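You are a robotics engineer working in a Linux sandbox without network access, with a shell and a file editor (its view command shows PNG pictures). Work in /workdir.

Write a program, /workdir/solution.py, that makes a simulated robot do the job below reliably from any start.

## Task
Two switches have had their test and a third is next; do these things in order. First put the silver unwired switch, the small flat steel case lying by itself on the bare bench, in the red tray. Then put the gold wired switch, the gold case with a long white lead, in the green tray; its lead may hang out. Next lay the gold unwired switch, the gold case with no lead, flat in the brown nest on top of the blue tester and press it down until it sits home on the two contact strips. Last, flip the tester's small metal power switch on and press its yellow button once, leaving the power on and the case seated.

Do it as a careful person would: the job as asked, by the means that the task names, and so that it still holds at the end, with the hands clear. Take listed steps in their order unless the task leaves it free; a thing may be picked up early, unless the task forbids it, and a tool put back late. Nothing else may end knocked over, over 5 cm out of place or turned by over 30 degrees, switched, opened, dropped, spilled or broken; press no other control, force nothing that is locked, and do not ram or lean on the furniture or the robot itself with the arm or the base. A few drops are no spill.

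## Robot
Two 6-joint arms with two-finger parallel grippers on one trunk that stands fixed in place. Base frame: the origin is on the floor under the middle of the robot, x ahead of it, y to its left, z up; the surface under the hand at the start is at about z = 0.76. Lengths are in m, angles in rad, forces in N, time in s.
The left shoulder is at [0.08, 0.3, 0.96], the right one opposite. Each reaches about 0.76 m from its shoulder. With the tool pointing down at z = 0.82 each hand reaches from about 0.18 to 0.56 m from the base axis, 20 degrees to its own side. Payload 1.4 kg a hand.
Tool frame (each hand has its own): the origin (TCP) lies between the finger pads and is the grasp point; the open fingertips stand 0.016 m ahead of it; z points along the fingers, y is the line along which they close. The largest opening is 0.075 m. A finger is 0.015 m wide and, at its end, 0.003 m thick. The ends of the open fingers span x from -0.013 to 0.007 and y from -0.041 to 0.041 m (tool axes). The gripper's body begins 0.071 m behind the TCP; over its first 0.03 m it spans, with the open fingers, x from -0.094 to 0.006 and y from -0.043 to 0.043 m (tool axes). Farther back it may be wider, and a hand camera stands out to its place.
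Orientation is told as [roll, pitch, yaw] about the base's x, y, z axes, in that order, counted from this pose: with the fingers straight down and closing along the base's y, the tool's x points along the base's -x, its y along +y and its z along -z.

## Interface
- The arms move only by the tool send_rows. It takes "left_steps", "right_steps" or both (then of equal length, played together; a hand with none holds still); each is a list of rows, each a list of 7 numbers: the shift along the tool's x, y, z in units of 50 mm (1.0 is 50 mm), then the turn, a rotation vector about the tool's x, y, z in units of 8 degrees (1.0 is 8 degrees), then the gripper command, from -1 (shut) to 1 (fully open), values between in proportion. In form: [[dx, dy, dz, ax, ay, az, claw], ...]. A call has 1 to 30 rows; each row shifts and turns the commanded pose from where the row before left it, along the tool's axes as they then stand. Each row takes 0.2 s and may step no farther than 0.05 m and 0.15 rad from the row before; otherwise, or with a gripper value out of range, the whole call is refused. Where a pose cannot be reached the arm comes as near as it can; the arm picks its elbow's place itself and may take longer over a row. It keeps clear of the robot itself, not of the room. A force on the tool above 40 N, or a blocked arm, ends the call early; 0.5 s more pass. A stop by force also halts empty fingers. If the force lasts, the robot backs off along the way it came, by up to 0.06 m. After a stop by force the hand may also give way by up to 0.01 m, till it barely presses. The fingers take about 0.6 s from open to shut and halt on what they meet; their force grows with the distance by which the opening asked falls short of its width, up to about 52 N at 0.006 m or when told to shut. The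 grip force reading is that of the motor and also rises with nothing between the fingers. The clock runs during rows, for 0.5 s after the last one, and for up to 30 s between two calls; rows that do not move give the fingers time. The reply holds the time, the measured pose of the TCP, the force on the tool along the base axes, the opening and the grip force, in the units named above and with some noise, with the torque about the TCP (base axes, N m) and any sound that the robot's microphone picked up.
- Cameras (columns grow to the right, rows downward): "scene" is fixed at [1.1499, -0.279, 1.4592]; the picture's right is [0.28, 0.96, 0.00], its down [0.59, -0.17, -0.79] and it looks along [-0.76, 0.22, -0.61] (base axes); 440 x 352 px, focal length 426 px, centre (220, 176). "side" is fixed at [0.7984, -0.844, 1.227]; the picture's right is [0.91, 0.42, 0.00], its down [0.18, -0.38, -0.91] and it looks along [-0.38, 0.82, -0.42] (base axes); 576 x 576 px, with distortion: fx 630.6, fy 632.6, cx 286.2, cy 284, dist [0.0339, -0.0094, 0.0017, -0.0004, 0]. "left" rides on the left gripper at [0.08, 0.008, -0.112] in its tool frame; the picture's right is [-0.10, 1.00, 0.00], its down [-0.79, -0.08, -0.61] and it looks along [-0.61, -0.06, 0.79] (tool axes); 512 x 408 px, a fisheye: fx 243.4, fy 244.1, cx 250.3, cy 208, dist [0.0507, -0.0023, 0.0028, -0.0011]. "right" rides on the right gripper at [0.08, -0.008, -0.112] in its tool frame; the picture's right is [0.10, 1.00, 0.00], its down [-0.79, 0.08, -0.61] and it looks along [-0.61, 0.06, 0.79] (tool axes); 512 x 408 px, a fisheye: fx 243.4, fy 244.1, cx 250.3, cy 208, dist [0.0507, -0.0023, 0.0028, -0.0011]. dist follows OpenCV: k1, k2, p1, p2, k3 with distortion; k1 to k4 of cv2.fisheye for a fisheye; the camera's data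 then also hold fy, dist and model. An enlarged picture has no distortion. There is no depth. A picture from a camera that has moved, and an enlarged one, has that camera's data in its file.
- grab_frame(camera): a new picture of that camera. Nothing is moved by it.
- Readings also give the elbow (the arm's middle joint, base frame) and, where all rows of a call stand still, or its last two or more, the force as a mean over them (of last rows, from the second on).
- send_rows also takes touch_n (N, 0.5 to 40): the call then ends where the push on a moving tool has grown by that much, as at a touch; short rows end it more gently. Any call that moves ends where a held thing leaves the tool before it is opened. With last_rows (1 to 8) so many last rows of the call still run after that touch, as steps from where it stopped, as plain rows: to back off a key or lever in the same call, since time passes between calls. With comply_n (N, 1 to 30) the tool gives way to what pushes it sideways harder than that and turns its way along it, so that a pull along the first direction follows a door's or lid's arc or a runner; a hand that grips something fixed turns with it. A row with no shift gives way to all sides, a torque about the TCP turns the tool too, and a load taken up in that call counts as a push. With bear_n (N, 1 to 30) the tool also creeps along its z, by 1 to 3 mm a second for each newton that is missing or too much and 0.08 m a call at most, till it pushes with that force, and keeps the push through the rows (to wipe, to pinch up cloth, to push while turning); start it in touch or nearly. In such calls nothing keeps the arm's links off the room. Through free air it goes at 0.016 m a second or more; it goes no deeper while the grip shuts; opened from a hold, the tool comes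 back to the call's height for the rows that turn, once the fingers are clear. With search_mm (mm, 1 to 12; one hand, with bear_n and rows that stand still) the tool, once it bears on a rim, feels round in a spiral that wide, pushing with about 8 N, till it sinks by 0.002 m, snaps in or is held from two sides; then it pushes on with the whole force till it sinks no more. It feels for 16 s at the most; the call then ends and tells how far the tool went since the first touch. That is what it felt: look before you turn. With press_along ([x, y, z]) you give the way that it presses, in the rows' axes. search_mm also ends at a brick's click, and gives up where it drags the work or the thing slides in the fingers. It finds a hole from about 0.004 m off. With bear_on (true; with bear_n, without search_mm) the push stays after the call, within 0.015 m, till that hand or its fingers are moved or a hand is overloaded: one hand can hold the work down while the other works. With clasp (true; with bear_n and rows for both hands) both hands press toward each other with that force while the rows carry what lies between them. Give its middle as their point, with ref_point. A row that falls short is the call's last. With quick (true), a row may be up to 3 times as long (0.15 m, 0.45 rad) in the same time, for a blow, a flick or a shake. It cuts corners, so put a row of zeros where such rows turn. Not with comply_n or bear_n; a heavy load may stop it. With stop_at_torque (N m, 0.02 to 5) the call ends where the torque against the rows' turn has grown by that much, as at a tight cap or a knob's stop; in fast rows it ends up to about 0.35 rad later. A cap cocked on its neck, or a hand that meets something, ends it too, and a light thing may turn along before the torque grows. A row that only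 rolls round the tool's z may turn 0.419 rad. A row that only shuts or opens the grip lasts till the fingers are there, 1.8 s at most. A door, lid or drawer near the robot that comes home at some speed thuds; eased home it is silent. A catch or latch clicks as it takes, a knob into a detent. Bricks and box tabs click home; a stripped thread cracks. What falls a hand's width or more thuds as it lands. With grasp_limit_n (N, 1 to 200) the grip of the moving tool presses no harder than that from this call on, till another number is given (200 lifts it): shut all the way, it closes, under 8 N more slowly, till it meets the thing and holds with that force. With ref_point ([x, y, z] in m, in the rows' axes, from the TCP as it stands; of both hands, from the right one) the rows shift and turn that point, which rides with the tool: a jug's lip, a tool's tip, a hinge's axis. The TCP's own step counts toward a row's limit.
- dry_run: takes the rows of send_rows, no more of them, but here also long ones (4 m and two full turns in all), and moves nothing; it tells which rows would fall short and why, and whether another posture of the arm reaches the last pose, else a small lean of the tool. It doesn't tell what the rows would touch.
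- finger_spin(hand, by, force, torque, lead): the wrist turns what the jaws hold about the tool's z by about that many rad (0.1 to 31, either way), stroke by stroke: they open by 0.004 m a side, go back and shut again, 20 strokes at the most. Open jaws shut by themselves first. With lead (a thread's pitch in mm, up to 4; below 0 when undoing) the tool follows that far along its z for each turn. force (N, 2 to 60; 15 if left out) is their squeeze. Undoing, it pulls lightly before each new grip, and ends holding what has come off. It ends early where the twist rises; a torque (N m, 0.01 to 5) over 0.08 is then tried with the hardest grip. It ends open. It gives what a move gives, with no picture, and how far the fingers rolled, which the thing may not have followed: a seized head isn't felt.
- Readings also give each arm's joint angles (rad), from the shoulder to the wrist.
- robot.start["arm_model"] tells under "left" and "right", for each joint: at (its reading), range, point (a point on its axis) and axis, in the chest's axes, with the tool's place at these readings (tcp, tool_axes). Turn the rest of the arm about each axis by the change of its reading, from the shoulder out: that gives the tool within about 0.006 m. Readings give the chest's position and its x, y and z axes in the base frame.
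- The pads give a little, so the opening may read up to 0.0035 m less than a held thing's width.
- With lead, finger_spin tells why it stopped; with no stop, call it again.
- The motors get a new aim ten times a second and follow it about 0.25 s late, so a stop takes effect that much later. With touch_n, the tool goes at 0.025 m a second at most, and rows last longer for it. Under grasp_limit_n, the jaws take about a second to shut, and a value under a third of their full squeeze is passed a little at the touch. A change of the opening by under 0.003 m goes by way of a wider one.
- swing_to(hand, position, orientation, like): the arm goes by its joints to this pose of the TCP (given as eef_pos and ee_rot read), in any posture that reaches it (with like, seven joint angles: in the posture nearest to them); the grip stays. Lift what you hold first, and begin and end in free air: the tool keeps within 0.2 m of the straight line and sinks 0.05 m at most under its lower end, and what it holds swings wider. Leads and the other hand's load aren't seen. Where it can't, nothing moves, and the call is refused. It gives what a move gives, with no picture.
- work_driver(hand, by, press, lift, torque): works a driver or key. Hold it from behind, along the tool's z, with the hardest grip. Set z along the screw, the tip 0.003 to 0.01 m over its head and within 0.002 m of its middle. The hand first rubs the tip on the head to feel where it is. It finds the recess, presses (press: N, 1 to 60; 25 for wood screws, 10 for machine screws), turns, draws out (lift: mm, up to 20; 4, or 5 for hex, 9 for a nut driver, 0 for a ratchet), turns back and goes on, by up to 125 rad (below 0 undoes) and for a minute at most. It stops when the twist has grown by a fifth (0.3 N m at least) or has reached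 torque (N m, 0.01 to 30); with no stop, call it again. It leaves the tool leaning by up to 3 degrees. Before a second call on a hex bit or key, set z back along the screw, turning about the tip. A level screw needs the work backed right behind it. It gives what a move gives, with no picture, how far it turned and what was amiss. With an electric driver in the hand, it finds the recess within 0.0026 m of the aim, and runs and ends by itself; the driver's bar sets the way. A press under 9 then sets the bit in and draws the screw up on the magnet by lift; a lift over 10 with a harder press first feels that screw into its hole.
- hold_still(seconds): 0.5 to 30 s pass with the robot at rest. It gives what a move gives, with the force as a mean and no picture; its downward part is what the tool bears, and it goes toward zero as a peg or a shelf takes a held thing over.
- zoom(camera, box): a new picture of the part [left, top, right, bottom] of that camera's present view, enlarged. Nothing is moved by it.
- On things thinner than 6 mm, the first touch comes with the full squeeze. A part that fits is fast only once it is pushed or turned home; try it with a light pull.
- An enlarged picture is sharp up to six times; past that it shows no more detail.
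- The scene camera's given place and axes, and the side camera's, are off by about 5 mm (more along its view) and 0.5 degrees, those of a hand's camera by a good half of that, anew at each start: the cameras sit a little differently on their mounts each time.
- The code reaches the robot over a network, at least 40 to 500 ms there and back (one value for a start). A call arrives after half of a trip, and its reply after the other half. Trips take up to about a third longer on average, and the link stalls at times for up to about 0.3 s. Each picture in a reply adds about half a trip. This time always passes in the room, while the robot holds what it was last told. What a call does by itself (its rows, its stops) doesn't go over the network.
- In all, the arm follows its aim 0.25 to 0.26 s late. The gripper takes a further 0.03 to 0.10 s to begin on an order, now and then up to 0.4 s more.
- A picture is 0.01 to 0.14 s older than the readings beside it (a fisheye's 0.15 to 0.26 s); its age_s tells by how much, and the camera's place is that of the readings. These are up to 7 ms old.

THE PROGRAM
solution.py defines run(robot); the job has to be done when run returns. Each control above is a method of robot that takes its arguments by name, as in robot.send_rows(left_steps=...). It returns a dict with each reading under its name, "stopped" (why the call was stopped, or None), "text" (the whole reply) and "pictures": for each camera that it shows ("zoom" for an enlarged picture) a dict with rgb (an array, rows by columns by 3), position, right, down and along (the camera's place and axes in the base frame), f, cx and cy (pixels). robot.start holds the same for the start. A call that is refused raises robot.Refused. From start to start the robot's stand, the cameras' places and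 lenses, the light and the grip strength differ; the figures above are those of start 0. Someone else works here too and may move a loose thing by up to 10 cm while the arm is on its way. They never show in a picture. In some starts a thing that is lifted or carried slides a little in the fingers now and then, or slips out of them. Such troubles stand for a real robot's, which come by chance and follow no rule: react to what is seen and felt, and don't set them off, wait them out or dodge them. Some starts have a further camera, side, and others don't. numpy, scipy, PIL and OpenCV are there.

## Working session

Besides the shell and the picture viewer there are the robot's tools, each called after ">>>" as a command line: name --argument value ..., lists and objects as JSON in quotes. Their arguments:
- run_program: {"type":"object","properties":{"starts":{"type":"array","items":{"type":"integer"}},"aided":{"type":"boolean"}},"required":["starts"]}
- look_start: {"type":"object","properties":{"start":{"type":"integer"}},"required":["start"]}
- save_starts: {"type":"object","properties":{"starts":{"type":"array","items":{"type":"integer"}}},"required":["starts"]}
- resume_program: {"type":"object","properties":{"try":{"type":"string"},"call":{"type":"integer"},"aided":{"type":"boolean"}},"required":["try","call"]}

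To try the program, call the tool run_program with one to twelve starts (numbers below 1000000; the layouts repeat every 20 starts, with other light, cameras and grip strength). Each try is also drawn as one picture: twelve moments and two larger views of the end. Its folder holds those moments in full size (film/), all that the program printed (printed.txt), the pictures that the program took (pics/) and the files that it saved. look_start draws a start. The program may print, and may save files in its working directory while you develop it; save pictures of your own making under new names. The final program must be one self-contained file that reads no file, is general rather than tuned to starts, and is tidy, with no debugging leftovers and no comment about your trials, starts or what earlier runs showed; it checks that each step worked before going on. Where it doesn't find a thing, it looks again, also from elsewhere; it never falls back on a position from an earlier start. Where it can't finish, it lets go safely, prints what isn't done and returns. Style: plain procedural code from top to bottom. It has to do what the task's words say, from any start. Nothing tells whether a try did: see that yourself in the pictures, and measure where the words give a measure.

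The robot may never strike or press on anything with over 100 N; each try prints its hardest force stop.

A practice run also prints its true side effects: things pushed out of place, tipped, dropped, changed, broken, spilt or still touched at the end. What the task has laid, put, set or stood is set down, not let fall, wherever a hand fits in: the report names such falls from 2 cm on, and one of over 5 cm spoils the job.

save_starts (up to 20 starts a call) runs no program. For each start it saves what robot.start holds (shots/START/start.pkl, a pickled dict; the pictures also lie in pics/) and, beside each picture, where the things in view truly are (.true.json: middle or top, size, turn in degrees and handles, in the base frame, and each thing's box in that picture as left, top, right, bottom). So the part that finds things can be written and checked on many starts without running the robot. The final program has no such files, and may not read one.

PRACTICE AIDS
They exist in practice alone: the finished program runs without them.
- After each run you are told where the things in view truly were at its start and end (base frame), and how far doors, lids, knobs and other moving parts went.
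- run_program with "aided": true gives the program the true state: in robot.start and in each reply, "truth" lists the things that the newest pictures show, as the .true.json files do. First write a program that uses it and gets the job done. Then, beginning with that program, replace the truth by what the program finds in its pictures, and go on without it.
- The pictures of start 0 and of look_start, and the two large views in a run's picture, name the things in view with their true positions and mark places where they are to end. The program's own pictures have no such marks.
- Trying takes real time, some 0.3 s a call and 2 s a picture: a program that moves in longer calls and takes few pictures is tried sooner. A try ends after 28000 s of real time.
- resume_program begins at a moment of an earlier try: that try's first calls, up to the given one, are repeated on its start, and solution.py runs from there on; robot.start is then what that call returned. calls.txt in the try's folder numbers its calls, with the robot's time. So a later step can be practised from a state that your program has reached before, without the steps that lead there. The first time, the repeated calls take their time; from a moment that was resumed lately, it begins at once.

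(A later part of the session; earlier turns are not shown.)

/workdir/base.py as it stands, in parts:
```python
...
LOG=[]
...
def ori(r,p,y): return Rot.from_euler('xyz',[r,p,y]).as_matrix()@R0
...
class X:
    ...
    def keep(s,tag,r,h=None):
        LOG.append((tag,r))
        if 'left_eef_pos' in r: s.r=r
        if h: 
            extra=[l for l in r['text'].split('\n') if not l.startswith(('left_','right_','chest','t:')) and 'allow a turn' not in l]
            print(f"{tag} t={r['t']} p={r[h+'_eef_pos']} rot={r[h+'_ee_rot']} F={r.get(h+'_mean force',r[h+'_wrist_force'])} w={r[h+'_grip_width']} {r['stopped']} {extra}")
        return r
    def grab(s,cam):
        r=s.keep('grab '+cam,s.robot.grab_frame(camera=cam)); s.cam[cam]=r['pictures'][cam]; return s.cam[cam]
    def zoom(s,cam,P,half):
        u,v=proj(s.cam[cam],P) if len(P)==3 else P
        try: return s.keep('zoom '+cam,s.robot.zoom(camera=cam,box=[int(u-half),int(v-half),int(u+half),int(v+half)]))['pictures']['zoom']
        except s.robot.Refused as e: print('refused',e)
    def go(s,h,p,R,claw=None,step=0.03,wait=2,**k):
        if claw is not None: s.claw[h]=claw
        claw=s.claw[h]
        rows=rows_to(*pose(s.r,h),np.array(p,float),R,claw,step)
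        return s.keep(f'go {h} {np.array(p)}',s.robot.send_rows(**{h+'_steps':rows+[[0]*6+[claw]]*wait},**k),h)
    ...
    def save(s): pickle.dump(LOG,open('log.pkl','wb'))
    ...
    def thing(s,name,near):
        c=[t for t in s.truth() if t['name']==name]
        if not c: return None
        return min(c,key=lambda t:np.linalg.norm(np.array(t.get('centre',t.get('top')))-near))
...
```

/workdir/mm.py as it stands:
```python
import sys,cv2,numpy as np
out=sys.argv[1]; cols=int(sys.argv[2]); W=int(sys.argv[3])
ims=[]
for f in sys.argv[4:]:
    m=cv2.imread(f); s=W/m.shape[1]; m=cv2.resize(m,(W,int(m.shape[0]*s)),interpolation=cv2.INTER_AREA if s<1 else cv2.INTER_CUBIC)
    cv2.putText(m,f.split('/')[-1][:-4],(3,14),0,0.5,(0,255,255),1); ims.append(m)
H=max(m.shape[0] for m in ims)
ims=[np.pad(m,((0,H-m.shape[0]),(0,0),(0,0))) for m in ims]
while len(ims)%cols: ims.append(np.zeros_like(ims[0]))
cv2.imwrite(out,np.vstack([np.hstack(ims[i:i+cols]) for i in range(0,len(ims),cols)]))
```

```bash
cd /workdir; cut -c1-190 runs/004_start1/printed.txt | sed 's/ None \[\]//; s/left //' | head -52; P=runs/004_start1/pics; python3 mm.py v.png 5 360 $P/*_zoom.png
```

```text
go [0.5031 0.33   0.8188] t=2.3 p=[0.5062, 0.3294, 0.825] rot=[0.007, -0.63, -0.002] F=[0.52, -0.94, 2.33] w=0.049
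go [0.5031 0.33   0.8188] t=3.7 p=[0.5032, 0.3292, 0.818] rot=[0.005, -0.618, -0.001] F=[0.43, -1.08, 2.38] w=0.049
   TRUE {'centre': [0.51, 0.33, 0.764], 'yaw': -90.0, 'tilt': 0}
go [0.5031 0.33   0.7908] t=5.9 p=[0.5016, 0.33, 0.789] rot=[-0.007, -0.614, 0.0] F=[0.32, -0.84, 2.12] w=0.049
go [0.5031 0.33   0.7908] t=7.3 p=[0.5033, 0.3299, 0.7899] rot=[-0.005, -0.621, -0.002] F=[-1.1, -0.61, 0.5] w=0.049
rel [ 0.     0.    -0.004] t=9.4 p=[0.504, 0.3299, 0.7881] rot=[-0.005, -0.623, -0.002] F=[0.02, -0.67, 2.57] w=0.049
rel [ 0.     0.    -0.004] t=10.8 p=[0.504, 0.3304, 0.7837] rot=[-0.005, -0.623, -0.002] F=[0.18, -0.14, 1.74] w=0.049
rel [ 0.     0.    -0.004] t=12.2 p=[0.5048, 0.3306, 0.7801] rot=[-0.005, -0.623, -0.002] F=[-0.85, -0.21, 2.39] w=0.049
rel [ 0.     0.    -0.004] t=13.6 p=[0.5048, 0.3306, 0.7762] rot=[-0.005, -0.623, -0.002] F=[0.28, -0.44, 2.18] w=0.049
rel [ 0.     0.    -0.004] t=15.0 p=[0.5048, 0.3305, 0.7759] rot=[-0.005, -0.625, -0.002] F=[-2.24, -0.26, 5.73] w=0.0489
rel [ 0.     0.    -0.004] t=16.4 p=[0.5048, 0.3307, 0.7757] rot=[-0.005, -0.627, -0.002] F=[-2.61, -0.43, 7.89] w=0.0489
rel [ 0.     0.    -0.004] t=17.8 p=[0.5049, 0.3305, 0.7754] rot=[-0.005, -0.628, -0.002] F=[-3.86, -0.64, 11.61] w=0.0489
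rel [ 0.     0.    -0.004] t=19.2 p=[0.5049, 0.3304, 0.7752] rot=[-0.003, -0.63, -0.002] F=[-5.19, -1.04, 14.36] w=0.0489
rel [0.    0.    0.012] t=22.2 p=[0.5048, 0.3303, 0.7758] rot=[-0.005, -0.63, 0.0] F=[-1.33, -0.45, 4.61] w=0.0491
rel [0 0 0] t=25.8 p=[0.5046, 0.3312, 0.7747] rot=[0.002, -0.635, 0.0] F=[-0.99, -0.09, 2.61] w=0.0232
   TRUE {'centre': [0.511, 0.331, 0.766], 'yaw': -85.0, 'tilt': 9}
go [0.5031 0.33   0.8888] t=28.6 p=[0.5, 0.3312, 0.873] rot=[-0.003, -0.588, 0.004] F=[-0.78, -0.1, -2.76] w=0.0232
go [0.5031 0.33   0.8888] t=30.1 p=[0.5041, 0.3301, 0.8895] rot=[-0.003, -0.616, 0.002] F=[0.33, 0.24, -3.06] w=0.0232
   TRUE {'centre': [0.509, 0.33, 0.88], 'yaw': -85.0, 'tilt': 9}
go [0.6431 0.332  0.8748] t=33.1 p=[0.6448, 0.333, 0.8898] rot=[-0.001, -0.644, -0.002] F=[-9.8, 0.02, -1.38] w=0.0232
go [0.6431 0.332  0.8748] t=34.5 p=[0.6433, 0.3306, 0.8757] rot=[0.004, -0.618, -0.007] F=[-1.76, 0.67, 0.07] w=0.0232
go [0.6431 0.332  0.8748] t=35.8 p=[0.6426, 0.3312, 0.8714] rot=[0.002, -0.618, -0.002] F=[4.39, 0.16, 1.09] w=0.0232
go [0.6431 0.332  0.8748] t=37.2 p=[0.642, 0.3319, 0.8713] rot=[-0.002, -0.616, 0.002] F=[-7.54, -0.87, -1.23] w=0.0232
   TRUE {'centre': [0.647, 0.331, 0.86], 'yaw': -85.0, 'tilt': 9}
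go [0.645  0.3329 0.8563] t=39.5 p=[0.6474, 0.3327, 0.8678] rot=[0.0, -0.633, 0.0] F=[-0.93, 0.21, 2.24] w=0.0232
go [0.645  0.3329 0.8563] t=40.8 p=[0.6452, 0.3328, 0.8537] rot=[-0.002, -0.62, 0.002] F=[-1.29, -0.42, 0.92] w=0.0232
go [0.645  0.3329 0.8563] t=42.2 p=[0.6451, 0.3329, 0.8537] rot=[-0.002, -0.62, 0.002] F=[2.49, 0.05, 0.58] w=0.0232
go [0.645  0.3329 0.8563] t=43.7 p=[0.6443, 0.3329, 0.8536] rot=[-0.002, -0.616, 0.002] F=[1.62, 0.13, 0.22] w=0.0232
   TRUE {'centre': [0.65, 0.332, 0.843], 'yaw': -85.0, 'tilt': 9}
go [0.6443 0.3329 0.8516] t=45.9 p=[0.6442, 0.3328, 0.8535] rot=[-0.002, -0.616, 0.002] F=[1.79, 0.09, 0.87] w=0.0232
go [0.6443 0.3329 0.8516] t=47.3 p=[0.6429, 0.3323, 0.8477] rot=[0.0, -0.616, 0.0] F=[8.21, 0.54, 0.79] w=0.0232
go [0.6443 0.3329 0.8516] t=48.6 p=[0.6426, 0.3324, 0.8484] rot=[0.0, -0.616, 0.0] F=[-5.91, -0.7, -1.53] w=0.0232
go [0.6443 0.3329 0.8516] t=50.0 p=[0.6468, 0.3329, 0.8569] rot=[0.002, -0.627, -0.002] F=[-0.87, 0.1, 0.07] w=0.0232
   TRUE {'centre': [0.652, 0.332, 0.847], 'yaw': -85.0, 'tilt': 9}
rel [ 0.     0.    -0.004] t=52.3 p=[0.6477, 0.3332, 0.8569] rot=[0.002, -0.631, -0.002] F=[2.22, 0.13, 1.53] w=0.0232
rel [ 0.     0.    -0.004] t=53.6 p=[0.6471, 0.3324, 0.8531] rot=[0.002, -0.631, -0.003] F=[2.78, 0.22, 1.16] w=0.0232
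rel [ 0.     0.    -0.004] t=55.1 p=[0.6467, 0.3326, 0.8503] rot=[0.002, -0.633, -0.003] F=[1.44, 0.06, 1.58] w=0.0232
rel [ 0.     0.    -0.004] t=56.5 p=[0.6471, 0.3329, 0.8479] rot=[0.003, -0.635, -0.003] F=[-0.77, -0.33, 1.91] w=0.0232
rel [ 0.     0.    -0.004] t=57.9 p=[0.6472, 0.3327, 0.8456] rot=[0.004, -0.637, -0.003] F=[0.27, 0.02, 2.69] w=0.0232
rel [ 0.     0.    -0.004] t=59.3 p=[0.6473, 0.3329, 0.8453] rot=[0.004, -0.639, -0.004] F=[0.73, -0.04, 4.96] w=0.0232
   TRUE {'centre': [0.653, 0.332, 0.835], 'yaw': -85.0, 'tilt': 9}
rel [0 0 0] t=62.5 p=[0.6485, 0.3292, 0.8447] rot=[-0.014, -0.647, 0.0] F=[1.96, -0.52, 3.71] w=0.034
go [0.6431 0.332  0.8848] t=64.1 p=[0.6373, 0.3323, 0.8552] rot=[0.005, -0.581, 0.002] F=[3.22, 0.07, -2.62] w=0.0339
   TRUE {'centre': [0.652, 0.33, 0.834], 'yaw': -89.0, 'tilt': 0}
go [0.6431 0.332  0.8648] t=66.4 p=[0.6432, 0.3343, 0.869] rot=[0.007, -0.612, 0.0] F=[3.21, -0.18, -1.15] w=0.0194
go [0.6431 0.332  0.8648] t=67.8 p=[0.6448, 0.3329, 0.8672] rot=[0.008, -0.628, -0.004] F=[9.87, 0.89, 0.11] w=0.0001
go [0.6431 0.332  0.8648] t=69.1 p=[0.643, 0.3326, 0.8675] rot=[0.005, -0.623, -0.001] F=[-3.21, -0.39, -1.21] w=0.0001
go [0.6431 0.332  0.8648] t=70.5 p=[0.6435, 0.3317, 0.8674] rot=[-0.004, -0.623, 0.0] F=[1.08, -0.02, 0.57] w=0.0001
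rel [ 0.     0.    -0.006] t=71.9 p=[0.6467, 0.3324, 0.868] rot=[-0.002, -0.637, 0.0] F=[3.28, 0.1, 1.56] w=0.0001
rel [ 0.     0.    -0.006] t=73.3 p=[0.646, 0.3318, 0.8631] rot=[-0.002, -0.639, -0.002] F=[2.18, -0.12, 1.93] w=0.0001
rel [ 0.     0.    -0.006] t=74.7 p=[0.6457, 0.332, 0.8593] rot=[-0.002, -0.642, -0.002] F=[3.35, -0.17, 1.86] w=0.0001
rel [ 0.     0.    -0.006] t=76.1 p=[0.647, 0.3319, 0.8558] rot=[-0.002, -0.646, -0.002] F=[-1.59, 0.23, 1.36] w=0.0001
```

View /workdir/v.png

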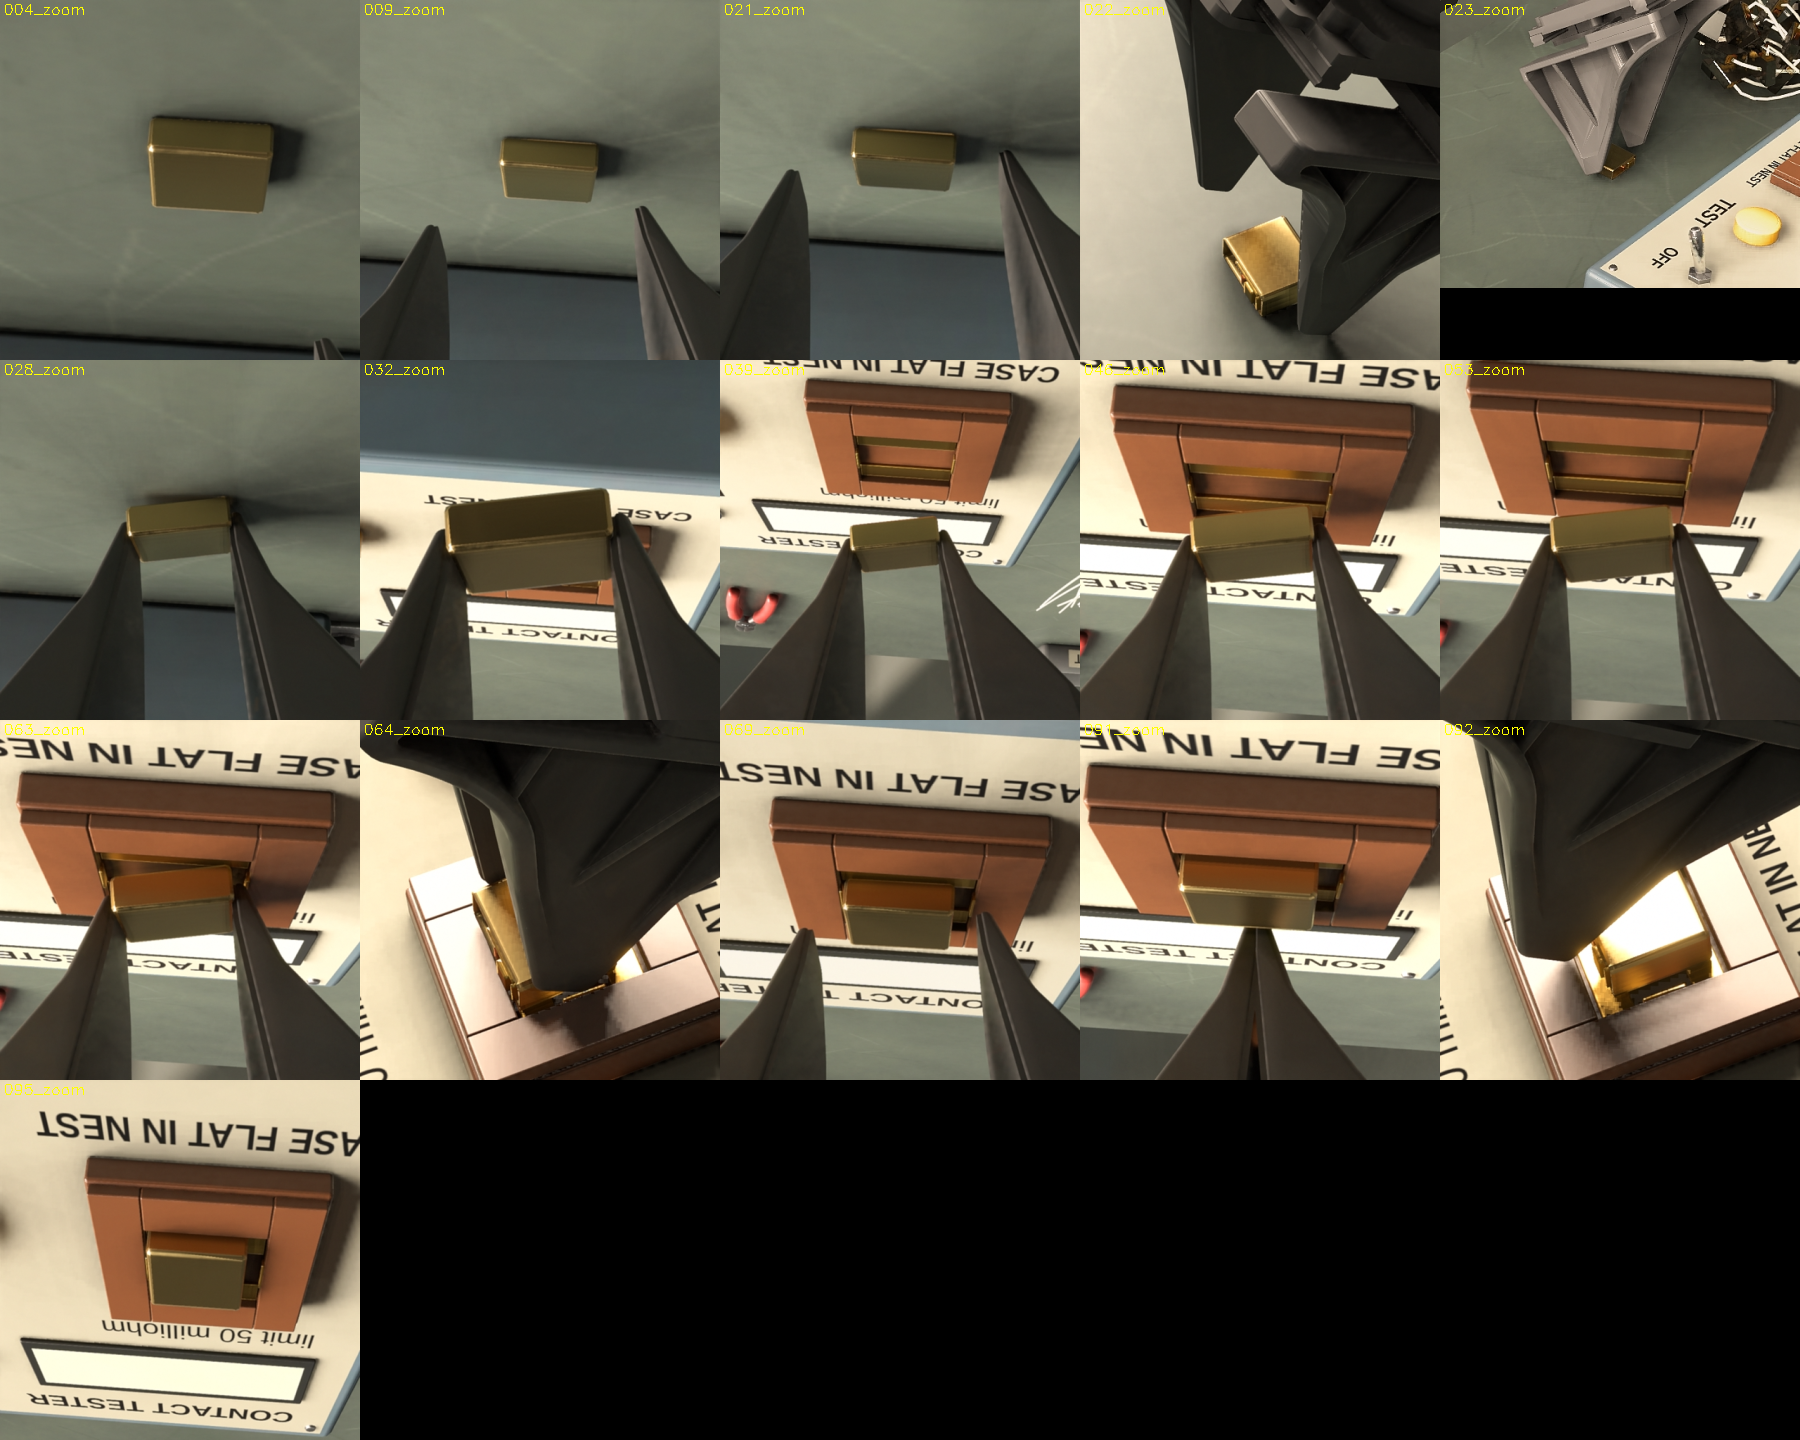

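```bash
cd /workdir; python3 - <<'E'
s=open('base.py').read()
s=s.replace("""        try: return s.keep('zoom '+cam""","""        H,W=s.cam[cam]['rgb'].shape[:2]; u=np.clip(u,half,W-half); v=np.clip(v,half,H-half)
        try: return s.keep('zoom '+cam""")
open('base.py','w').write(s)
E
cat base.py - > solution.py <<'E'
def run(robot):
    x=X(robot)
    N=np.array(x.thing('tester nest',0)['top'])
    C=N+[-0.14,-0.002,-0.066]; S=N+[-0.10,-0.462,-0.066]; Wd=N+[-0.08,-0.572,-0.066]
    def view(h,tag,P,half):
        x.grab(h); LOG[-1]=(tag+' raw',LOG[-1][1]); LOG[-1][1]['at']={k:v for k,v in x.r.items() if k!='pictures'}
        if half: x.zoom(h,P,half); LOG[-1]=(tag+' zoom',LOG[-1][1])
    h='left'; R=ori(0,-0.62,0); tip=R@np.array([0.003,0,0.016])
    x.go(h,[0.48,0.28,0.95],ori(0,-0.5,0),1); view(h,'Lsurvey',C,0)
    x.go(h,C-tip+[0,0,0.06],R,0.3); view(h,'gold60',C,45)
    x.go(h,C-tip+[0,0,0.025],R); view(h,'gold25',C,45)
    x.go(h,C-tip+[0,0,0.13],R); view(h,'gold130',C,0)
    x.go(h,N-tip+[-0.03,-0.02,0.08],R); view(h,'nest80',N,0)
    x.go(h,N-tip+[0,0,0.03],R,-0.36); view(h,'nest30',N+[0.01,0,0.01],75)
    x.go(h,N-tip+[-0.02,0,0.07],ori(0,-0.75,0),-1)
    x.go(h,N-tip+[-0.025,-0.125,0.05],ori(0,-0.75,0)); view(h,'toggle',N+[0,-0.11,0.0],75)
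    x.go(h,[0.48,0.32,0.95],ori(0,-0.5,0),1)
    h='right'; R=ori(0,-0.45,0); tip=R@np.array([0.003,0,0.016])
    x.go(h,[0.52,-0.24,0.95],ori(0,-0.4,0),1); view(h,'Rsurvey',C,0)
    for n,P in (('silver',S),('wired',Wd)):
        x.go(h,P-tip+[-0.01,0,0.07],R,0.3); view(h,n+'70',P,45)
        x.go(h,P-tip+[0,0,0.03],R); view(h,n+'30',P,45)
        x.go(h,P-tip+[-0.02,0,0.09],R)
    x.go(h,N+[-0.22,-0.632,0.03],R,-0.36); view(h,'green',C,0)
    x.go(h,N+[-0.22,-0.382,0.03],R); view(h,'red',C,0)
    x.save()
E
```

```text
(no output)
```

>>> run_program --starts '[0,1,2,3,5,7,8,9,11,13,14,16]' --aided true

```text
start 0: the program ran to its end; ended at 42 s after 40 calls; force stops 0; side effects: none; picture: runs/005_start0/film.png
truly, at the start (base frame, m): unwired switch middle [0.55, -0.23, 0.764], turned -90.0 degrees; red parts tray top [0.43, -0.15, 0.763], turned -90.0 degrees; wired switch middle [0.57, -0.34, 0.764], turned -90.0 degrees; green parts tray top [0.43, -0.4, 0.763], turned -90.0 degrees; unwired switch middle [0.51, 0.23, 0.764], turned -90.0 degrees; tester nest top [0.65, 0.232, 0.83], turned -90.0 degrees; tester power switch middle [0.643, 0.107, 0.839], turned to -18.0 degrees (shut -18.0, open 18.0); test button middle [0.647, 0.16, 0.827], slid to -0.0 (shut 0.0, open 0.004); parts tray middle [0.43, -0.4, 0.78], turned -90.0 degrees; parts tray middle [0.43, -0.15, 0.78], turned -90.0 degrees; wired switch middle [0.464, 0.549, 0.843], turned -47.0 degrees; cooling fan switch middle [0.66, -0.186, 0.852], turned to -18.0 degrees (shut -18.0, open 18.0); steel case middle [0.417, 0.581, 0.764], turned -110.0 degrees; switch lead middle [0.699, -0.241, 0.812]; heat dial middle [0.664, -0.131, 0.845], turned to 0.0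 degrees (shut 0.0, open 180.0); wired switch middle [0.477, 0.6, 0.805], turned -159.0 degrees
truly, at the end (base frame, m): unwired switch middle [0.55, -0.23, 0.764], turned -90.0 degrees; red parts tray top [0.43, -0.15, 0.763], turned -90.0 degrees; wired switch middle [0.57, -0.34, 0.764], turned -90.0 degrees; green parts tray top [0.43, -0.4, 0.763], turned -90.0 degrees; unwired switch middle [0.51, 0.23, 0.764], turned -90.0 degrees; tester nest top [0.65, 0.232, 0.83], turned -90.0 degrees; tester power switch middle [0.643, 0.107, 0.839], turned to -18.0 degrees (shut -18.0, open 18.0); test button middle [0.647, 0.16, 0.827], slid to -0.0 (shut 0.0, open 0.004); parts tray middle [0.43, -0.15, 0.78], turned -90.0 degrees; cooling fan switch middle [0.66, -0.186, 0.852], turned to -18.0 degrees (shut -18.0, open 18.0); heat dial middle [0.664, -0.131, 0.845], turned to 0.0 degrees (shut 0.0, open 180.0); wired switch middle [0.464, 0.549, 0.843], turned -47.0 degrees; parts tray middle [0.43, -0.4, 0.78], turned -90.0 degrees; switch bunch middle [0.623, 0.53, 0.789], turned -90.0 degrees; switch lead middle [0.699, -0.241, 0.812]; switch bunch middle [0.686, 0.482, 0.805], turned -90.0 degrees
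truly, parts that move: tester power switch turns from -18 (shut) to 18 (open) degrees: -18 at the start, -18 to -18 on the way, -18 at the end; test button slides from 0 (shut) to 4 (open) mm: -0 at the start, -0 to -0 on the way, -0 at the end; cooling fan switch turns from -18 (shut) to 18 (open) degrees: -18 at the start, -18 to -18 on the way, -18 at the end; heat dial turns from 0 (shut) to 180 (open) degrees: 0 at the start, 0 to 0 on the way, 0 at the end
go left [0.48 0.28 0.95] t=2.0 p=[0.4793, 0.2811, 0.9468] rot=[-0.004, -0.489, -0.002] F=[4.84, 0.42, 0.82] w=0.075 None []
go left [0.5031 0.23   0.8388] t=4.5 p=[0.5076, 0.2303, 0.8476] rot=[0.0, -0.641, 0.003] F=[0.9, 0.7, 1.55] w=0.0491 None []
go left [0.5031 0.23   0.8038] t=6.6 p=[0.5024, 0.2302, 0.8024] rot=[0.005, -0.621, 0.0] F=[-0.8, 0.81, 1.77] w=0.0491 None []
go left [0.5031 0.23   0.9088] t=9.1 p=[0.4985, 0.2313, 0.8969] rot=[0.01, -0.595, -0.004] F=[0.15, 0.68, -2.46] w=0.0491 None []
go left [0.6131 0.212  0.9248] t=11.3 p=[0.6175, 0.211, 0.9412] rot=[-0.005, -0.644, 0.002] F=[-9.46, 1.56, -2.01] w=0.0491 None []
go left [0.6431 0.232  0.8748] t=13.3 p=[0.6412, 0.231, 0.8712] rot=[0.0, -0.609, -0.002] F=[-7.33, 0.62, -0.45] w=0.0242 None []
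go left [0.6231 0.232  0.9148] t=15.4 p=[0.6247, 0.2317, 0.9041] rot=[-0.01, -0.735, 0.005] F=[9.14, -0.99, 0.86] w=0.0 None []
go left [0.6181 0.107  0.8948] t=17.5 p=[0.6182, 0.1041, 0.9047] rot=[-0.003, -0.775, -0.005] F=[-10.05, 4.27, -1.11] w=0.0 None []
go left [0.48 0.32 0.95] t=21.0 p=[0.4796, 0.3201, 0.9458] rot=[0.009, -0.487, 0.005] F=[5.69, -0.03, 0.4] w=0.0749 None []
go right [ 0.52 -0.24  0.95] t=23.1 p=[0.5186, -0.2415, 0.9525] rot=[0.007, -0.4, -0.005] F=[-7.24, -1.93, -1.74] w=0.0752 None []
go right [ 0.5357 -0.23    0.8497] t=25.3 p=[0.5394, -0.2302, 0.855] rot=[-0.005, -0.46, 0.007] F=[-0.22, -0.74, 1.92] w=0.0493 None []
go right [ 0.5457 -0.23    0.8097] t=27.4 p=[0.5444, -0.2305, 0.811] rot=[-0.002, -0.454, -0.004] F=[-1.52, -0.39, 1.83] w=0.0493 None []
go right [ 0.5257 -0.23    0.8697] t=29.8 p=[0.5227, -0.2311, 0.8519] rot=[-0.007, -0.417, 0.0] F=[0.27, -0.49, -2.76] w=0.0493 None []
go right [ 0.5557 -0.34    0.8497] t=31.7 p=[0.557, -0.3358, 0.8591] rot=[0.005, -0.477, -0.004] F=[-3.03, 0.26, 0.09] w=0.0493 None []
go right [ 0.5657 -0.34    0.8097] t=33.8 p=[0.5623, -0.3399, 0.8105] rot=[0.005, -0.438, 0.0] F=[-5.91, 0.96, 0.43] w=0.0493 None []
go right [ 0.5457 -0.34    0.8697] t=36.1 p=[0.5505, -0.3395, 0.8632] rot=[0.001, -0.447, 0.002] F=[6.37, -0.35, -0.75] w=0.0493 None []
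go right [ 0.43 -0.4   0.86] t=38.2 p=[0.4298, -0.401, 0.8624] rot=[0.0, -0.442, 0.0] F=[5.15, -0.8, -0.28] w=0.0239 None []
go right [ 0.43 -0.15  0.86] t=41.5 p=[0.4308, -0.1528, 0.8639] rot=[0.003, -0.47, 0.004] F=[-4.98, -2.85, -0.41] w=0.0239 None []

start 1: the program ran to its end; ended at 46 s after 40 calls; force stops 0; side effects: none; picture: runs/005_start1/film.png
truly, at the start (base frame, m): unwired switch middle [0.55, -0.13, 0.764], turned -90.0 degrees; red parts tray top [0.43, -0.05, 0.763], turned -90.0 degrees; wired switch middle [0.57, -0.24, 0.764], turned -90.0 degrees; green parts tray top [0.43, -0.3, 0.763], turned -90.0 degrees; unwired switch middle [0.51, 0.33, 0.764], turned -90.0 degrees; tester nest top [0.65, 0.332, 0.83], turned -90.0 degrees; tester power switch middle [0.643, 0.207, 0.839], turned to -18.0 degrees (shut -18.0, open 18.0); test button middle [0.647, 0.26, 0.827], slid to -0.0 (shut 0.0, open 0.004); parts tray middle [0.43, -0.3, 0.78], turned -90.0 degrees; parts tray middle [0.43, -0.05, 0.78], turned -90.0 degrees; cooling fan switch middle [0.66, -0.086, 0.852], turned to -18.0 degrees (shut -18.0, open 18.0); switch lead middle [0.699, -0.141, 0.812]; wired switch middle [0.464, 0.649, 0.843], turned -47.0 degrees; heat dial middle [0.664, -0.031, 0.845], turned to 0.0 degrees (shut 0.0, open 180.0); switch bunch middle [0.623, 0.63, 0.789], turned -90.0 degrees; switch bunch middle [0.686, 0.582, 0.805], turned -90.0 degrees
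truly, at the end (base frame, m): unwired switch middle [0.55, -0.13, 0.764], turned -90.0 degrees; red parts tray top [0.43, -0.05, 0.763], turned -90.0 degrees; wired switch middle [0.57, -0.24, 0.764], turned -90.0 degrees; green parts tray top [0.43, -0.3, 0.763], turned -90.0 degrees; unwired switch middle [0.51, 0.33, 0.764], turned -90.0 degrees; tester nest top [0.65, 0.332, 0.83], turned -90.0 degrees; tester power switch middle [0.643, 0.207, 0.839], turned to -18.0 degrees (shut -18.0, open 18.0); test button middle [0.647, 0.26, 0.827], slid to -0.0 (shut 0.0, open 0.004); parts tray middle [0.43, -0.05, 0.78], turned -90.0 degrees; cooling fan switch middle [0.66, -0.086, 0.852], turned to -18.0 degrees (shut -18.0, open 18.0); heat dial middle [0.664, -0.031, 0.845], turned to 0.0 degrees (shut 0.0, open 180.0); parts tray middle [0.43, -0.3, 0.78], turned -90.0 degrees; switch lead middle [0.699, -0.141, 0.812]; switch bunch middle [0.686, 0.582, 0.805], turned -90.0 degrees; switch bunch middle [0.623, 0.63, 0.789], turned -90.0 degrees; white sleeve bunch middle [0.625, 0.658, 0.822], turned -87.0 degrees
truly, parts that move: tester power switch turns from -18 (shut) to 18 (open) degrees: -18 at the start, -18 to -18 on the way, -18 at the end; test button slides from 0 (shut) to 4 (open) mm: -0 at the start, -0 to -0 on the way, -0 at the end; cooling fan switch turns from -18 (shut) to 18 (open) degrees: -18 at the start, -18 to -18 on the way, -18 at the end; heat dial turns from 0 (shut) to 180 (open) degrees: 0 at the start, 0 to 0 on the way, 0 at the end
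go left [0.48 0.28 0.95] t=2.1 p=[0.4812, 0.2798, 0.9469] rot=[0.002, -0.489, -0.007] F=[3.11, 0.25, -0.09] w=0.0751 None []
go left [0.5031 0.33   0.8388] t=4.7 p=[0.5046, 0.3297, 0.8473] rot=[0.004, -0.642, 0.012] F=[0.07, -0.86, 2.51] w=0.0489 None []
go left [0.5031 0.33   0.8038] t=7.1 p=[0.5013, 0.3293, 0.8025] rot=[-0.004, -0.613, -0.003] F=[-1.63, -0.93, 2.2] w=0.0489 None []
go left [0.5031 0.33   0.9088] t=9.9 p=[0.4999, 0.33, 0.8987] rot=[-0.002, -0.595, -0.004] F=[-0.09, -0.67, -2.72] w=0.0489 None []
go left [0.6131 0.312  0.9248] t=12.3 p=[0.6139, 0.3148, 0.9384] rot=[-0.002, -0.65, -0.002] F=[-7.95, 0.38, -1.49] w=0.0489 None []
go left [0.6431 0.332  0.8748] t=14.6 p=[0.6444, 0.3296, 0.8738] rot=[0.004, -0.617, 0.002] F=[-10.18, -0.74, -0.91] w=0.0242 None []
go left [0.6231 0.332  0.9148] t=17.0 p=[0.6245, 0.332, 0.9052] rot=[-0.002, -0.731, 0.003] F=[7.05, -0.17, 0.61] w=0.0001 None []
go left [0.6181 0.207  0.8948] t=19.2 p=[0.6162, 0.2071, 0.8959] rot=[0.004, -0.752, -0.005] F=[2.64, -0.51, 0.05] w=0.0001 None []
go left [0.48 0.32 0.95] t=22.6 p=[0.4829, 0.3202, 0.9497] rot=[-0.003, -0.515, 0.006] F=[3.89, -0.07, 0.52] w=0.0753 None []
go right [ 0.52 -0.24  0.95] t=25.0 p=[0.5182, -0.2413, 0.953] rot=[0.005, -0.394, 0.005] F=[-7.44, -1.58, -2.38] w=0.0749 None []
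go right [ 0.5357 -0.13    0.8497] t=27.8 p=[0.5348, -0.1303, 0.8483] rot=[-0.002, -0.445, 0.001] F=[-5.21, -2.43, -0.04] w=0.0489 None []
go right [ 0.5457 -0.13    0.8097] t=30.1 p=[0.5476, -0.1279, 0.8135] rot=[0.005, -0.459, -0.007] F=[-4.18, -0.7, 1.1] w=0.0489 None []
go right [ 0.5257 -0.13    0.8697] t=32.8 p=[0.5271, -0.1325, 0.8583] rot=[-0.007, -0.438, 0.003] F=[1.02, -0.25, -1.64] w=0.0489 None []
go right [ 0.5557 -0.24    0.8497] t=34.8 p=[0.5531, -0.2389, 0.8518] rot=[-0.012, -0.444, -0.005] F=[-1.63, -0.26, -1.01] w=0.0489 None []
go right [ 0.5657 -0.24    0.8097] t=37.2 p=[0.5683, -0.2364, 0.8166] rot=[0.005, -0.462, 0.0] F=[-6.48, -0.49, 0.57] w=0.0489 None []
go right [ 0.5457 -0.24    0.8697] t=39.6 p=[0.55, -0.2417, 0.8623] rot=[0.0, -0.457, 0.005] F=[3.8, 0.85, -0.56] w=0.0489 None []
go right [ 0.43 -0.3   0.86] t=41.8 p=[0.4282, -0.3013, 0.8609] rot=[0.003, -0.434, -0.006] F=[5.82, 0.69, -0.56] w=0.0238 None []
go right [ 0.43 -0.05  0.86] t=45.3 p=[0.4255, -0.0496, 0.8667] rot=[0.008, -0.466, 0.009] F=[-4.02, -3.78, -0.43] w=0.0238 None []

start 2: the program ran to its end; ended at 35 s after 40 calls; force stops 0; side effects: none; picture: runs/005_start2/film.png
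truly, at the start (base frame, m): unwired switch middle [0.5, -0.13, 0.764], turned -90.0 degrees; red parts tray top [0.38, -0.05, 0.763], turned -90.0 degrees; wired switch middle [0.52, -0.24, 0.764], turned -90.0 degrees; green parts tray top [0.38, -0.3, 0.763], turned -90.0 degrees; unwired switch middle [0.46, 0.33, 0.764], turned -90.0 degrees; tester nest top [0.6, 0.332, 0.83], turned -90.0 degrees; tester power switch middle [0.593, 0.207, 0.839], turned to -18.0 degrees (shut -18.0, open 18.0); test button middle [0.597, 0.26, 0.827], slid to -0.0 (shut 0.0, open 0.004); parts tray middle [0.38, -0.3, 0.78], turned -90.0 degrees; parts tray middle [0.38, -0.05, 0.78], turned -90.0 degrees; cooling fan switch middle [0.61, -0.086, 0.852], turned to -18.0 degrees (shut -18.0, open 18.0); switch lead middle [0.649, -0.141, 0.812]; heat dial middle [0.614, -0.031, 0.845], turned to 0.0 degrees (shut 0.0, open 180.0); wired switch middle [0.414, 0.649, 0.843], turned -47.0 degrees; switch bunch middle [0.636, 0.582, 0.805], turned -90.0 degrees; switch bunch middle [0.573, 0.63, 0.789], turned -90.0 degrees
truly, at the end (base frame, m): unwired switch middle [0.5, -0.13, 0.764], turned -90.0 degrees; red parts tray top [0.38, -0.05, 0.763], turned -90.0 degrees; wired switch middle [0.52, -0.24, 0.764], turned -90.0 degrees; green parts tray top [0.38, -0.3, 0.763], turned -90.0 degrees; unwired switch middle [0.46, 0.33, 0.764], turned -90.0 degrees; tester nest top [0.6, 0.332, 0.83], turned -90.0 degrees; tester power switch middle [0.593, 0.207, 0.839], turned to -18.0 degrees (shut -18.0, open 18.0); test button middle [0.597, 0.26, 0.827], slid to -0.0 (shut 0.0, open 0.004); parts tray middle [0.38, -0.05, 0.78], turned -90.0 degrees; cooling fan switch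 middle [0.61, -0.086, 0.852], turned to -18.0 degrees (shut -18.0, open 18.0); heat dial middle [0.614, -0.031, 0.845], turned to 0.0 degrees (shut 0.0, open 180.0); parts tray middle [0.38, -0.3, 0.78], turned -90.0 degrees; switch lead middle [0.649, -0.141, 0.812]; switch bunch middle [0.636, 0.582, 0.805], turned -90.0 degrees; switch bunch middle [0.573, 0.63, 0.789], turned -90.0 degrees; wired switch middle [0.414, 0.649, 0.843], turned -47.0 degrees
truly, parts that move: tester power switch turns from -18 (shut) to 18 (open) degrees: -18 at the start, -18 to -18 on the way, -18 at the end; test button slides from 0 (shut) to 4 (open) mm: -0 at the start, -0 to -0 on the way, -0 at the end; cooling fan switch turns from -18 (shut) to 18 (open) degrees: -18 at the start, -18 to -18 on the way, -18 at the end; heat dial turns from 0 (shut) to 180 (open) degrees: 0 at the start, 0 to 0 on the way, 0 at the end
go left [0.48 0.28 0.95] t=2.0 p=[0.4801, 0.2819, 0.9477] rot=[-0.004, -0.485, -0.002] F=[5.6, 0.2, 1.14] w=0.0751 None []
go left [0.4531 0.33   0.8388] t=4.1 p=[0.4553, 0.328, 0.845] rot=[0.009, -0.642, 0.0] F=[0.57, -1.08, 2.88] w=0.0493 None []
go left [0.4531 0.33   0.8038] t=5.7 p=[0.4535, 0.3308, 0.8043] rot=[-0.005, -0.621, 0.005] F=[0.24, -0.65, 2.29] w=0.0493 None []
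go left [0.4531 0.33   0.9088] t=7.8 p=[0.4507, 0.3292, 0.8973] rot=[-0.003, -0.599, 0.001] F=[0.42, 0.37, -2.8] w=0.0493 None []
go left [0.5631 0.312  0.9248] t=9.7 p=[0.5645, 0.3132, 0.9356] rot=[0.002, -0.642, -0.01] F=[-6.96, 0.36, -1.51] w=0.0493 None []
go left [0.5931 0.332  0.8748] t=11.4 p=[0.5901, 0.3295, 0.8746] rot=[0.0, -0.609, 0.007] F=[-5.87, -0.8, -0.23] w=0.0239 None []
go left [0.5731 0.332  0.9148] t=13.0 p=[0.5763, 0.3319, 0.9085] rot=[0.002, -0.744, -0.002] F=[5.78, -0.09, 0.06] w=0.0002 None []
go left [0.5681 0.207  0.8948] t=15.0 p=[0.5664, 0.2084, 0.9027] rot=[0.002, -0.761, -0.005] F=[-3.83, 0.96, 0.3] w=0.0002 None []
go left [0.48 0.32 0.95] t=17.3 p=[0.4793, 0.3202, 0.9402] rot=[-0.002, -0.485, 0.007] F=[-0.18, -0.31, -2.42] w=0.0748 None []
go right [ 0.52 -0.24  0.95] t=19.2 p=[0.5175, -0.2416, 0.9523] rot=[0.003, -0.394, 0.004] F=[-7.68, -2.0, -2.21] w=0.0747 None []
go right [ 0.4857 -0.13    0.8497] t=21.6 p=[0.4905, -0.1291, 0.8525] rot=[0.003, -0.457, 0.002] F=[1.18, -0.03, 1.81] w=0.0488 None []
go right [ 0.4957 -0.13    0.8097] t=23.2 p=[0.4961, -0.1279, 0.8102] rot=[0.002, -0.45, -0.002] F=[-0.39, 0.16, 1.83] w=0.0488 None []
go right [ 0.4757 -0.13    0.8697] t=25.0 p=[0.4756, -0.1313, 0.8584] rot=[-0.007, -0.441, 0.0] F=[2.68, 0.47, -1.03] w=0.0488 None []
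go right [ 0.5057 -0.24    0.8497] t=26.8 p=[0.5047, -0.2402, 0.8544] rot=[-0.007, -0.45, -0.007] F=[2.67, 0.66, 0.7] w=0.0488 None []
go right [ 0.5157 -0.24    0.8097] t=28.4 p=[0.5171, -0.2383, 0.8166] rot=[0.004, -0.462, -0.002] F=[-0.98, 0.81, 1.89] w=0.0488 None []
go right [ 0.4957 -0.24    0.8697] t=30.1 p=[0.4948, -0.2418, 0.8593] rot=[0.002, -0.44, 0.004] F=[1.97, 0.52, -1.15] w=0.0488 None []
go right [ 0.38 -0.3   0.86] t=32.1 p=[0.382, -0.3009, 0.8643] rot=[-0.005, -0.452, 0.0] F=[3.83, 0.68, -0.28] w=0.024 None []
go right [ 0.38 -0.05  0.86] t=35.0 p=[0.3764, -0.0503, 0.8621] rot=[0.012, -0.457, 0.005] F=[-3.05, -3.53, -0.24] w=0.024 None []

start 3: the program ran to its end; ended at 42 s after 40 calls; force stops 0; side effects: none; picture: runs/005_start3/film.png
truly, at the start (base frame, m): unwired switch middle [0.55, -0.23, 0.764], turned -90.0 degrees; red parts tray top [0.43, -0.15, 0.763], turned -90.0 degrees; wired switch middle [0.57, -0.34, 0.764], turned -90.0 degrees; green parts tray top [0.43, -0.4, 0.763], turned -90.0 degrees; unwired switch middle [0.51, 0.23, 0.764], turned -90.0 degrees; tester nest top [0.65, 0.232, 0.83], turned -90.0 degrees; tester power switch middle [0.643, 0.107, 0.839], turned to -18.0 degrees (shut -18.0, open 18.0); test button middle [0.647, 0.16, 0.827], slid to -0.0 (shut 0.0, open 0.004); parts tray middle [0.43, -0.4, 0.78], turned -90.0 degrees; parts tray middle [0.43, -0.15, 0.78], turned -90.0 degrees; wired switch middle [0.464, 0.549, 0.843], turned -47.0 degrees; cooling fan switch middle [0.66, -0.186, 0.852], turned to -18.0 degrees (shut -18.0, open 18.0); steel case middle [0.417, 0.581, 0.764], turned -110.0 degrees; wired switch middle [0.477, 0.6, 0.805], turned -159.0 degrees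; switch lead middle [0.699, -0.241, 0.812]; switch bunch middle [0.623, 0.53, 0.789], turned -90.0 degrees
truly, at the end (base frame, m): unwired switch middle [0.55, -0.23, 0.764], turned -90.0 degrees; red parts tray top [0.43, -0.15, 0.763], turned -90.0 degrees; wired switch middle [0.57, -0.34, 0.764], turned -90.0 degrees; green parts tray top [0.43, -0.4, 0.763], turned -90.0 degrees; unwired switch middle [0.51, 0.23, 0.764], turned -90.0 degrees; tester nest top [0.65, 0.232, 0.83], turned -90.0 degrees; tester power switch middle [0.643, 0.107, 0.839], turned to -18.0 degrees (shut -18.0, open 18.0); test button middle [0.647, 0.16, 0.827], slid to -0.0 (shut 0.0, open 0.004); parts tray middle [0.43, -0.15, 0.78], turned -90.0 degrees; cooling fan switch middle [0.66, -0.186, 0.852], turned to -18.0 degrees (shut -18.0, open 18.0); heat dial middle [0.664, -0.131, 0.845], turned to 0.0 degrees (shut 0.0, open 180.0); wired switch middle [0.464, 0.549, 0.843], turned -47.0 degrees; parts tray middle [0.43, -0.4, 0.78], turned -90.0 degrees; switch bunch middle [0.623, 0.53, 0.789], turned -90.0 degrees; switch bunch middle [0.686, 0.482, 0.805], turned -90.0 degrees; white sleeve bunch middle [0.625, 0.558, 0.822], turned -87.0 degrees
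truly, parts that move: tester power switch turns from -18 (shut) to 18 (open) degrees: -18 at the start, -18 to -18 on the way, -18 at the end; test button slides from 0 (shut) to 4 (open) mm: -0 at the start, -0 to -0 on the way, -0 at the end; cooling fan switch turns from -18 (shut) to 18 (open) degrees: -18 at the start, -18 to -18 on the way, -18 at the end; heat dial turns from 0 (shut) to 180 (open) degrees: 0 at the start, 0 to 0 on the way, 0 at the end
go left [0.48 0.28 0.95] t=2.0 p=[0.4818, 0.2806, 0.9475] rot=[-0.004, -0.482, -0.003] F=[1.75, 0.51, -0.57] w=0.0751 None []
go left [0.5031 0.23   0.8388] t=4.4 p=[0.5051, 0.2291, 0.8496] rot=[0.0, -0.644, 0.001] F=[0.49, 0.38, 2.3] w=0.0491 None []
go left [0.5031 0.23   0.8038] t=6.6 p=[0.5035, 0.2295, 0.8025] rot=[-0.002, -0.629, 0.003] F=[0.47, -0.19, 2.14] w=0.0491 None []
go left [0.5031 0.23   0.9088] t=9.2 p=[0.4992, 0.2316, 0.8944] rot=[0.005, -0.595, 0.0] F=[-0.04, 0.0, -2.74] w=0.0491 None []
go left [0.6131 0.212  0.9248] t=11.4 p=[0.6184, 0.2114, 0.9401] rot=[-0.002, -0.646, 0.002] F=[-4.94, 0.53, -1.04] w=0.0491 None []
go left [0.6431 0.232  0.8748] t=13.3 p=[0.6415, 0.2317, 0.8752] rot=[0.004, -0.614, 0.0] F=[-11.33, 0.93, -0.91] w=0.0241 None []
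go left [0.6231 0.232  0.9148] t=15.5 p=[0.623, 0.233, 0.9023] rot=[-0.005, -0.726, 0.002] F=[7.93, -1.34, 0.49] w=0.0 None []
go left [0.6181 0.107  0.8948] t=17.6 p=[0.6156, 0.1057, 0.9035] rot=[-0.007, -0.768, -0.004] F=[-2.54, 1.1, -0.1] w=0.0 None []
go left [0.48 0.32 0.95] t=21.2 p=[0.4844, 0.3208, 0.944] rot=[0.014, -0.497, 0.005] F=[6.08, 0.27, 0.85] w=0.0751 None []
go right [ 0.52 -0.24  0.95] t=23.5 p=[0.5156, -0.2409, 0.9537] rot=[0.002, -0.393, 0.002] F=[-7.04, -1.72, -2.0] w=0.075 None []
go right [ 0.5357 -0.23    0.8497] t=25.7 p=[0.5424, -0.2306, 0.8539] rot=[0.002, -0.471, 0.0] F=[1.04, -0.58, 1.66] w=0.0492 None []
go right [ 0.5457 -0.23    0.8097] t=27.8 p=[0.546, -0.2296, 0.8095] rot=[0.0, -0.447, -0.003] F=[-1.6, -0.81, 1.84] w=0.0492 None []
go right [ 0.5257 -0.23    0.8697] t=30.1 p=[0.5258, -0.229, 0.8595] rot=[0.0, -0.436, 0.002] F=[5.24, 0.5, -0.54] w=0.0492 None []
go right [ 0.5557 -0.34    0.8497] t=32.0 p=[0.5539, -0.3398, 0.8575] rot=[-0.009, -0.461, -0.005] F=[-3.39, -0.24, 0.23] w=0.0492 None []
go right [ 0.5657 -0.34    0.8097] t=34.2 p=[0.5621, -0.3396, 0.8076] rot=[0.0, -0.438, -0.004] F=[-4.64, 0.65, 0.6] w=0.0492 None []
go right [ 0.5457 -0.34    0.8697] t=36.5 p=[0.5474, -0.3396, 0.8589] rot=[0.003, -0.44, 0.005] F=[1.61, 0.48, -2.13] w=0.0492 None []
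go right [ 0.43 -0.4   0.86] t=38.6 p=[0.4323, -0.4025, 0.8634] rot=[0.0, -0.45, -0.002] F=[5.64, -1.46, 0.17] w=0.0241 None []
go right [ 0.43 -0.15  0.86] t=41.8 p=[0.4262, -0.1504, 0.8651] rot=[0.009, -0.466, 0.004] F=[-3.97, -2.67, -0.72] w=0.0241 None []

start 5: the program ran to its end; ended at 41 s after 40 calls; force stops 0; side effects: none; picture: runs/005_start5/film.png
truly, at the start (base frame, m): unwired switch middle [0.55, -0.18, 0.764], turned -90.0 degrees; red parts tray top [0.43, -0.1, 0.763], turned -90.0 degrees; wired switch middle [0.57, -0.29, 0.764], turned -90.0 degrees; green parts tray top [0.43, -0.35, 0.763], turned -90.0 degrees; unwired switch middle [0.51, 0.28, 0.764], turned -90.0 degrees; tester nest top [0.65, 0.282, 0.83], turned -90.0 degrees; tester power switch middle [0.643, 0.157, 0.839], turned to -18.0 degrees (shut -18.0, open 18.0); test button middle [0.647, 0.21, 0.827], slid to -0.0 (shut 0.0, open 0.004); parts tray middle [0.43, -0.35, 0.78], turned -90.0 degrees; parts tray middle [0.43, -0.1, 0.78], turned -90.0 degrees; wired switch middle [0.464, 0.599, 0.843], turned -47.0 degrees; cooling fan switch middle [0.66, -0.136, 0.852], turned to -18.0 degrees (shut -18.0, open 18.0); switch lead middle [0.699, -0.191, 0.812]; heat dial middle [0.664, -0.081, 0.845], turned to 0.0 degrees (shut 0.0, open 180.0); steel case middle [0.417, 0.631, 0.764], turned -110.0 degrees; switch bunch middle [0.623, 0.58, 0.789], turned -90.0 degrees
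truly, at the end (base frame, m): unwired switch middle [0.55, -0.18, 0.764], turned -90.0 degrees; red parts tray top [0.43, -0.1, 0.763], turned -90.0 degrees; wired switch middle [0.57, -0.29, 0.764], turned -90.0 degrees; green parts tray top [0.43, -0.35, 0.763], turned -90.0 degrees; unwired switch middle [0.51, 0.28, 0.764], turned -90.0 degrees; tester nest top [0.65, 0.282, 0.83], turned -90.0 degrees; tester power switch middle [0.643, 0.157, 0.839], turned to -18.0 degrees (shut -18.0, open 18.0); test button middle [0.647, 0.21, 0.827], slid to -0.0 (shut 0.0, open 0.004); parts tray middle [0.43, -0.1, 0.78], turned -90.0 degrees; cooling fan switch middle [0.66, -0.136, 0.852], turned to -18.0 degrees (shut -18.0, open 18.0); heat dial middle [0.664, -0.081, 0.845], turned to 0.0 degrees (shut 0.0, open 180.0); parts tray middle [0.43, -0.35, 0.78], turned -90.0 degrees; switch lead middle [0.699, -0.191, 0.812]; wired switch middle [0.464, 0.599, 0.843], turned -47.0 degrees; switch bunch middle [0.686, 0.532, 0.805], turned -90.0 degrees; switch bunch middle [0.623, 0.58, 0.789], turned -90.0 degrees
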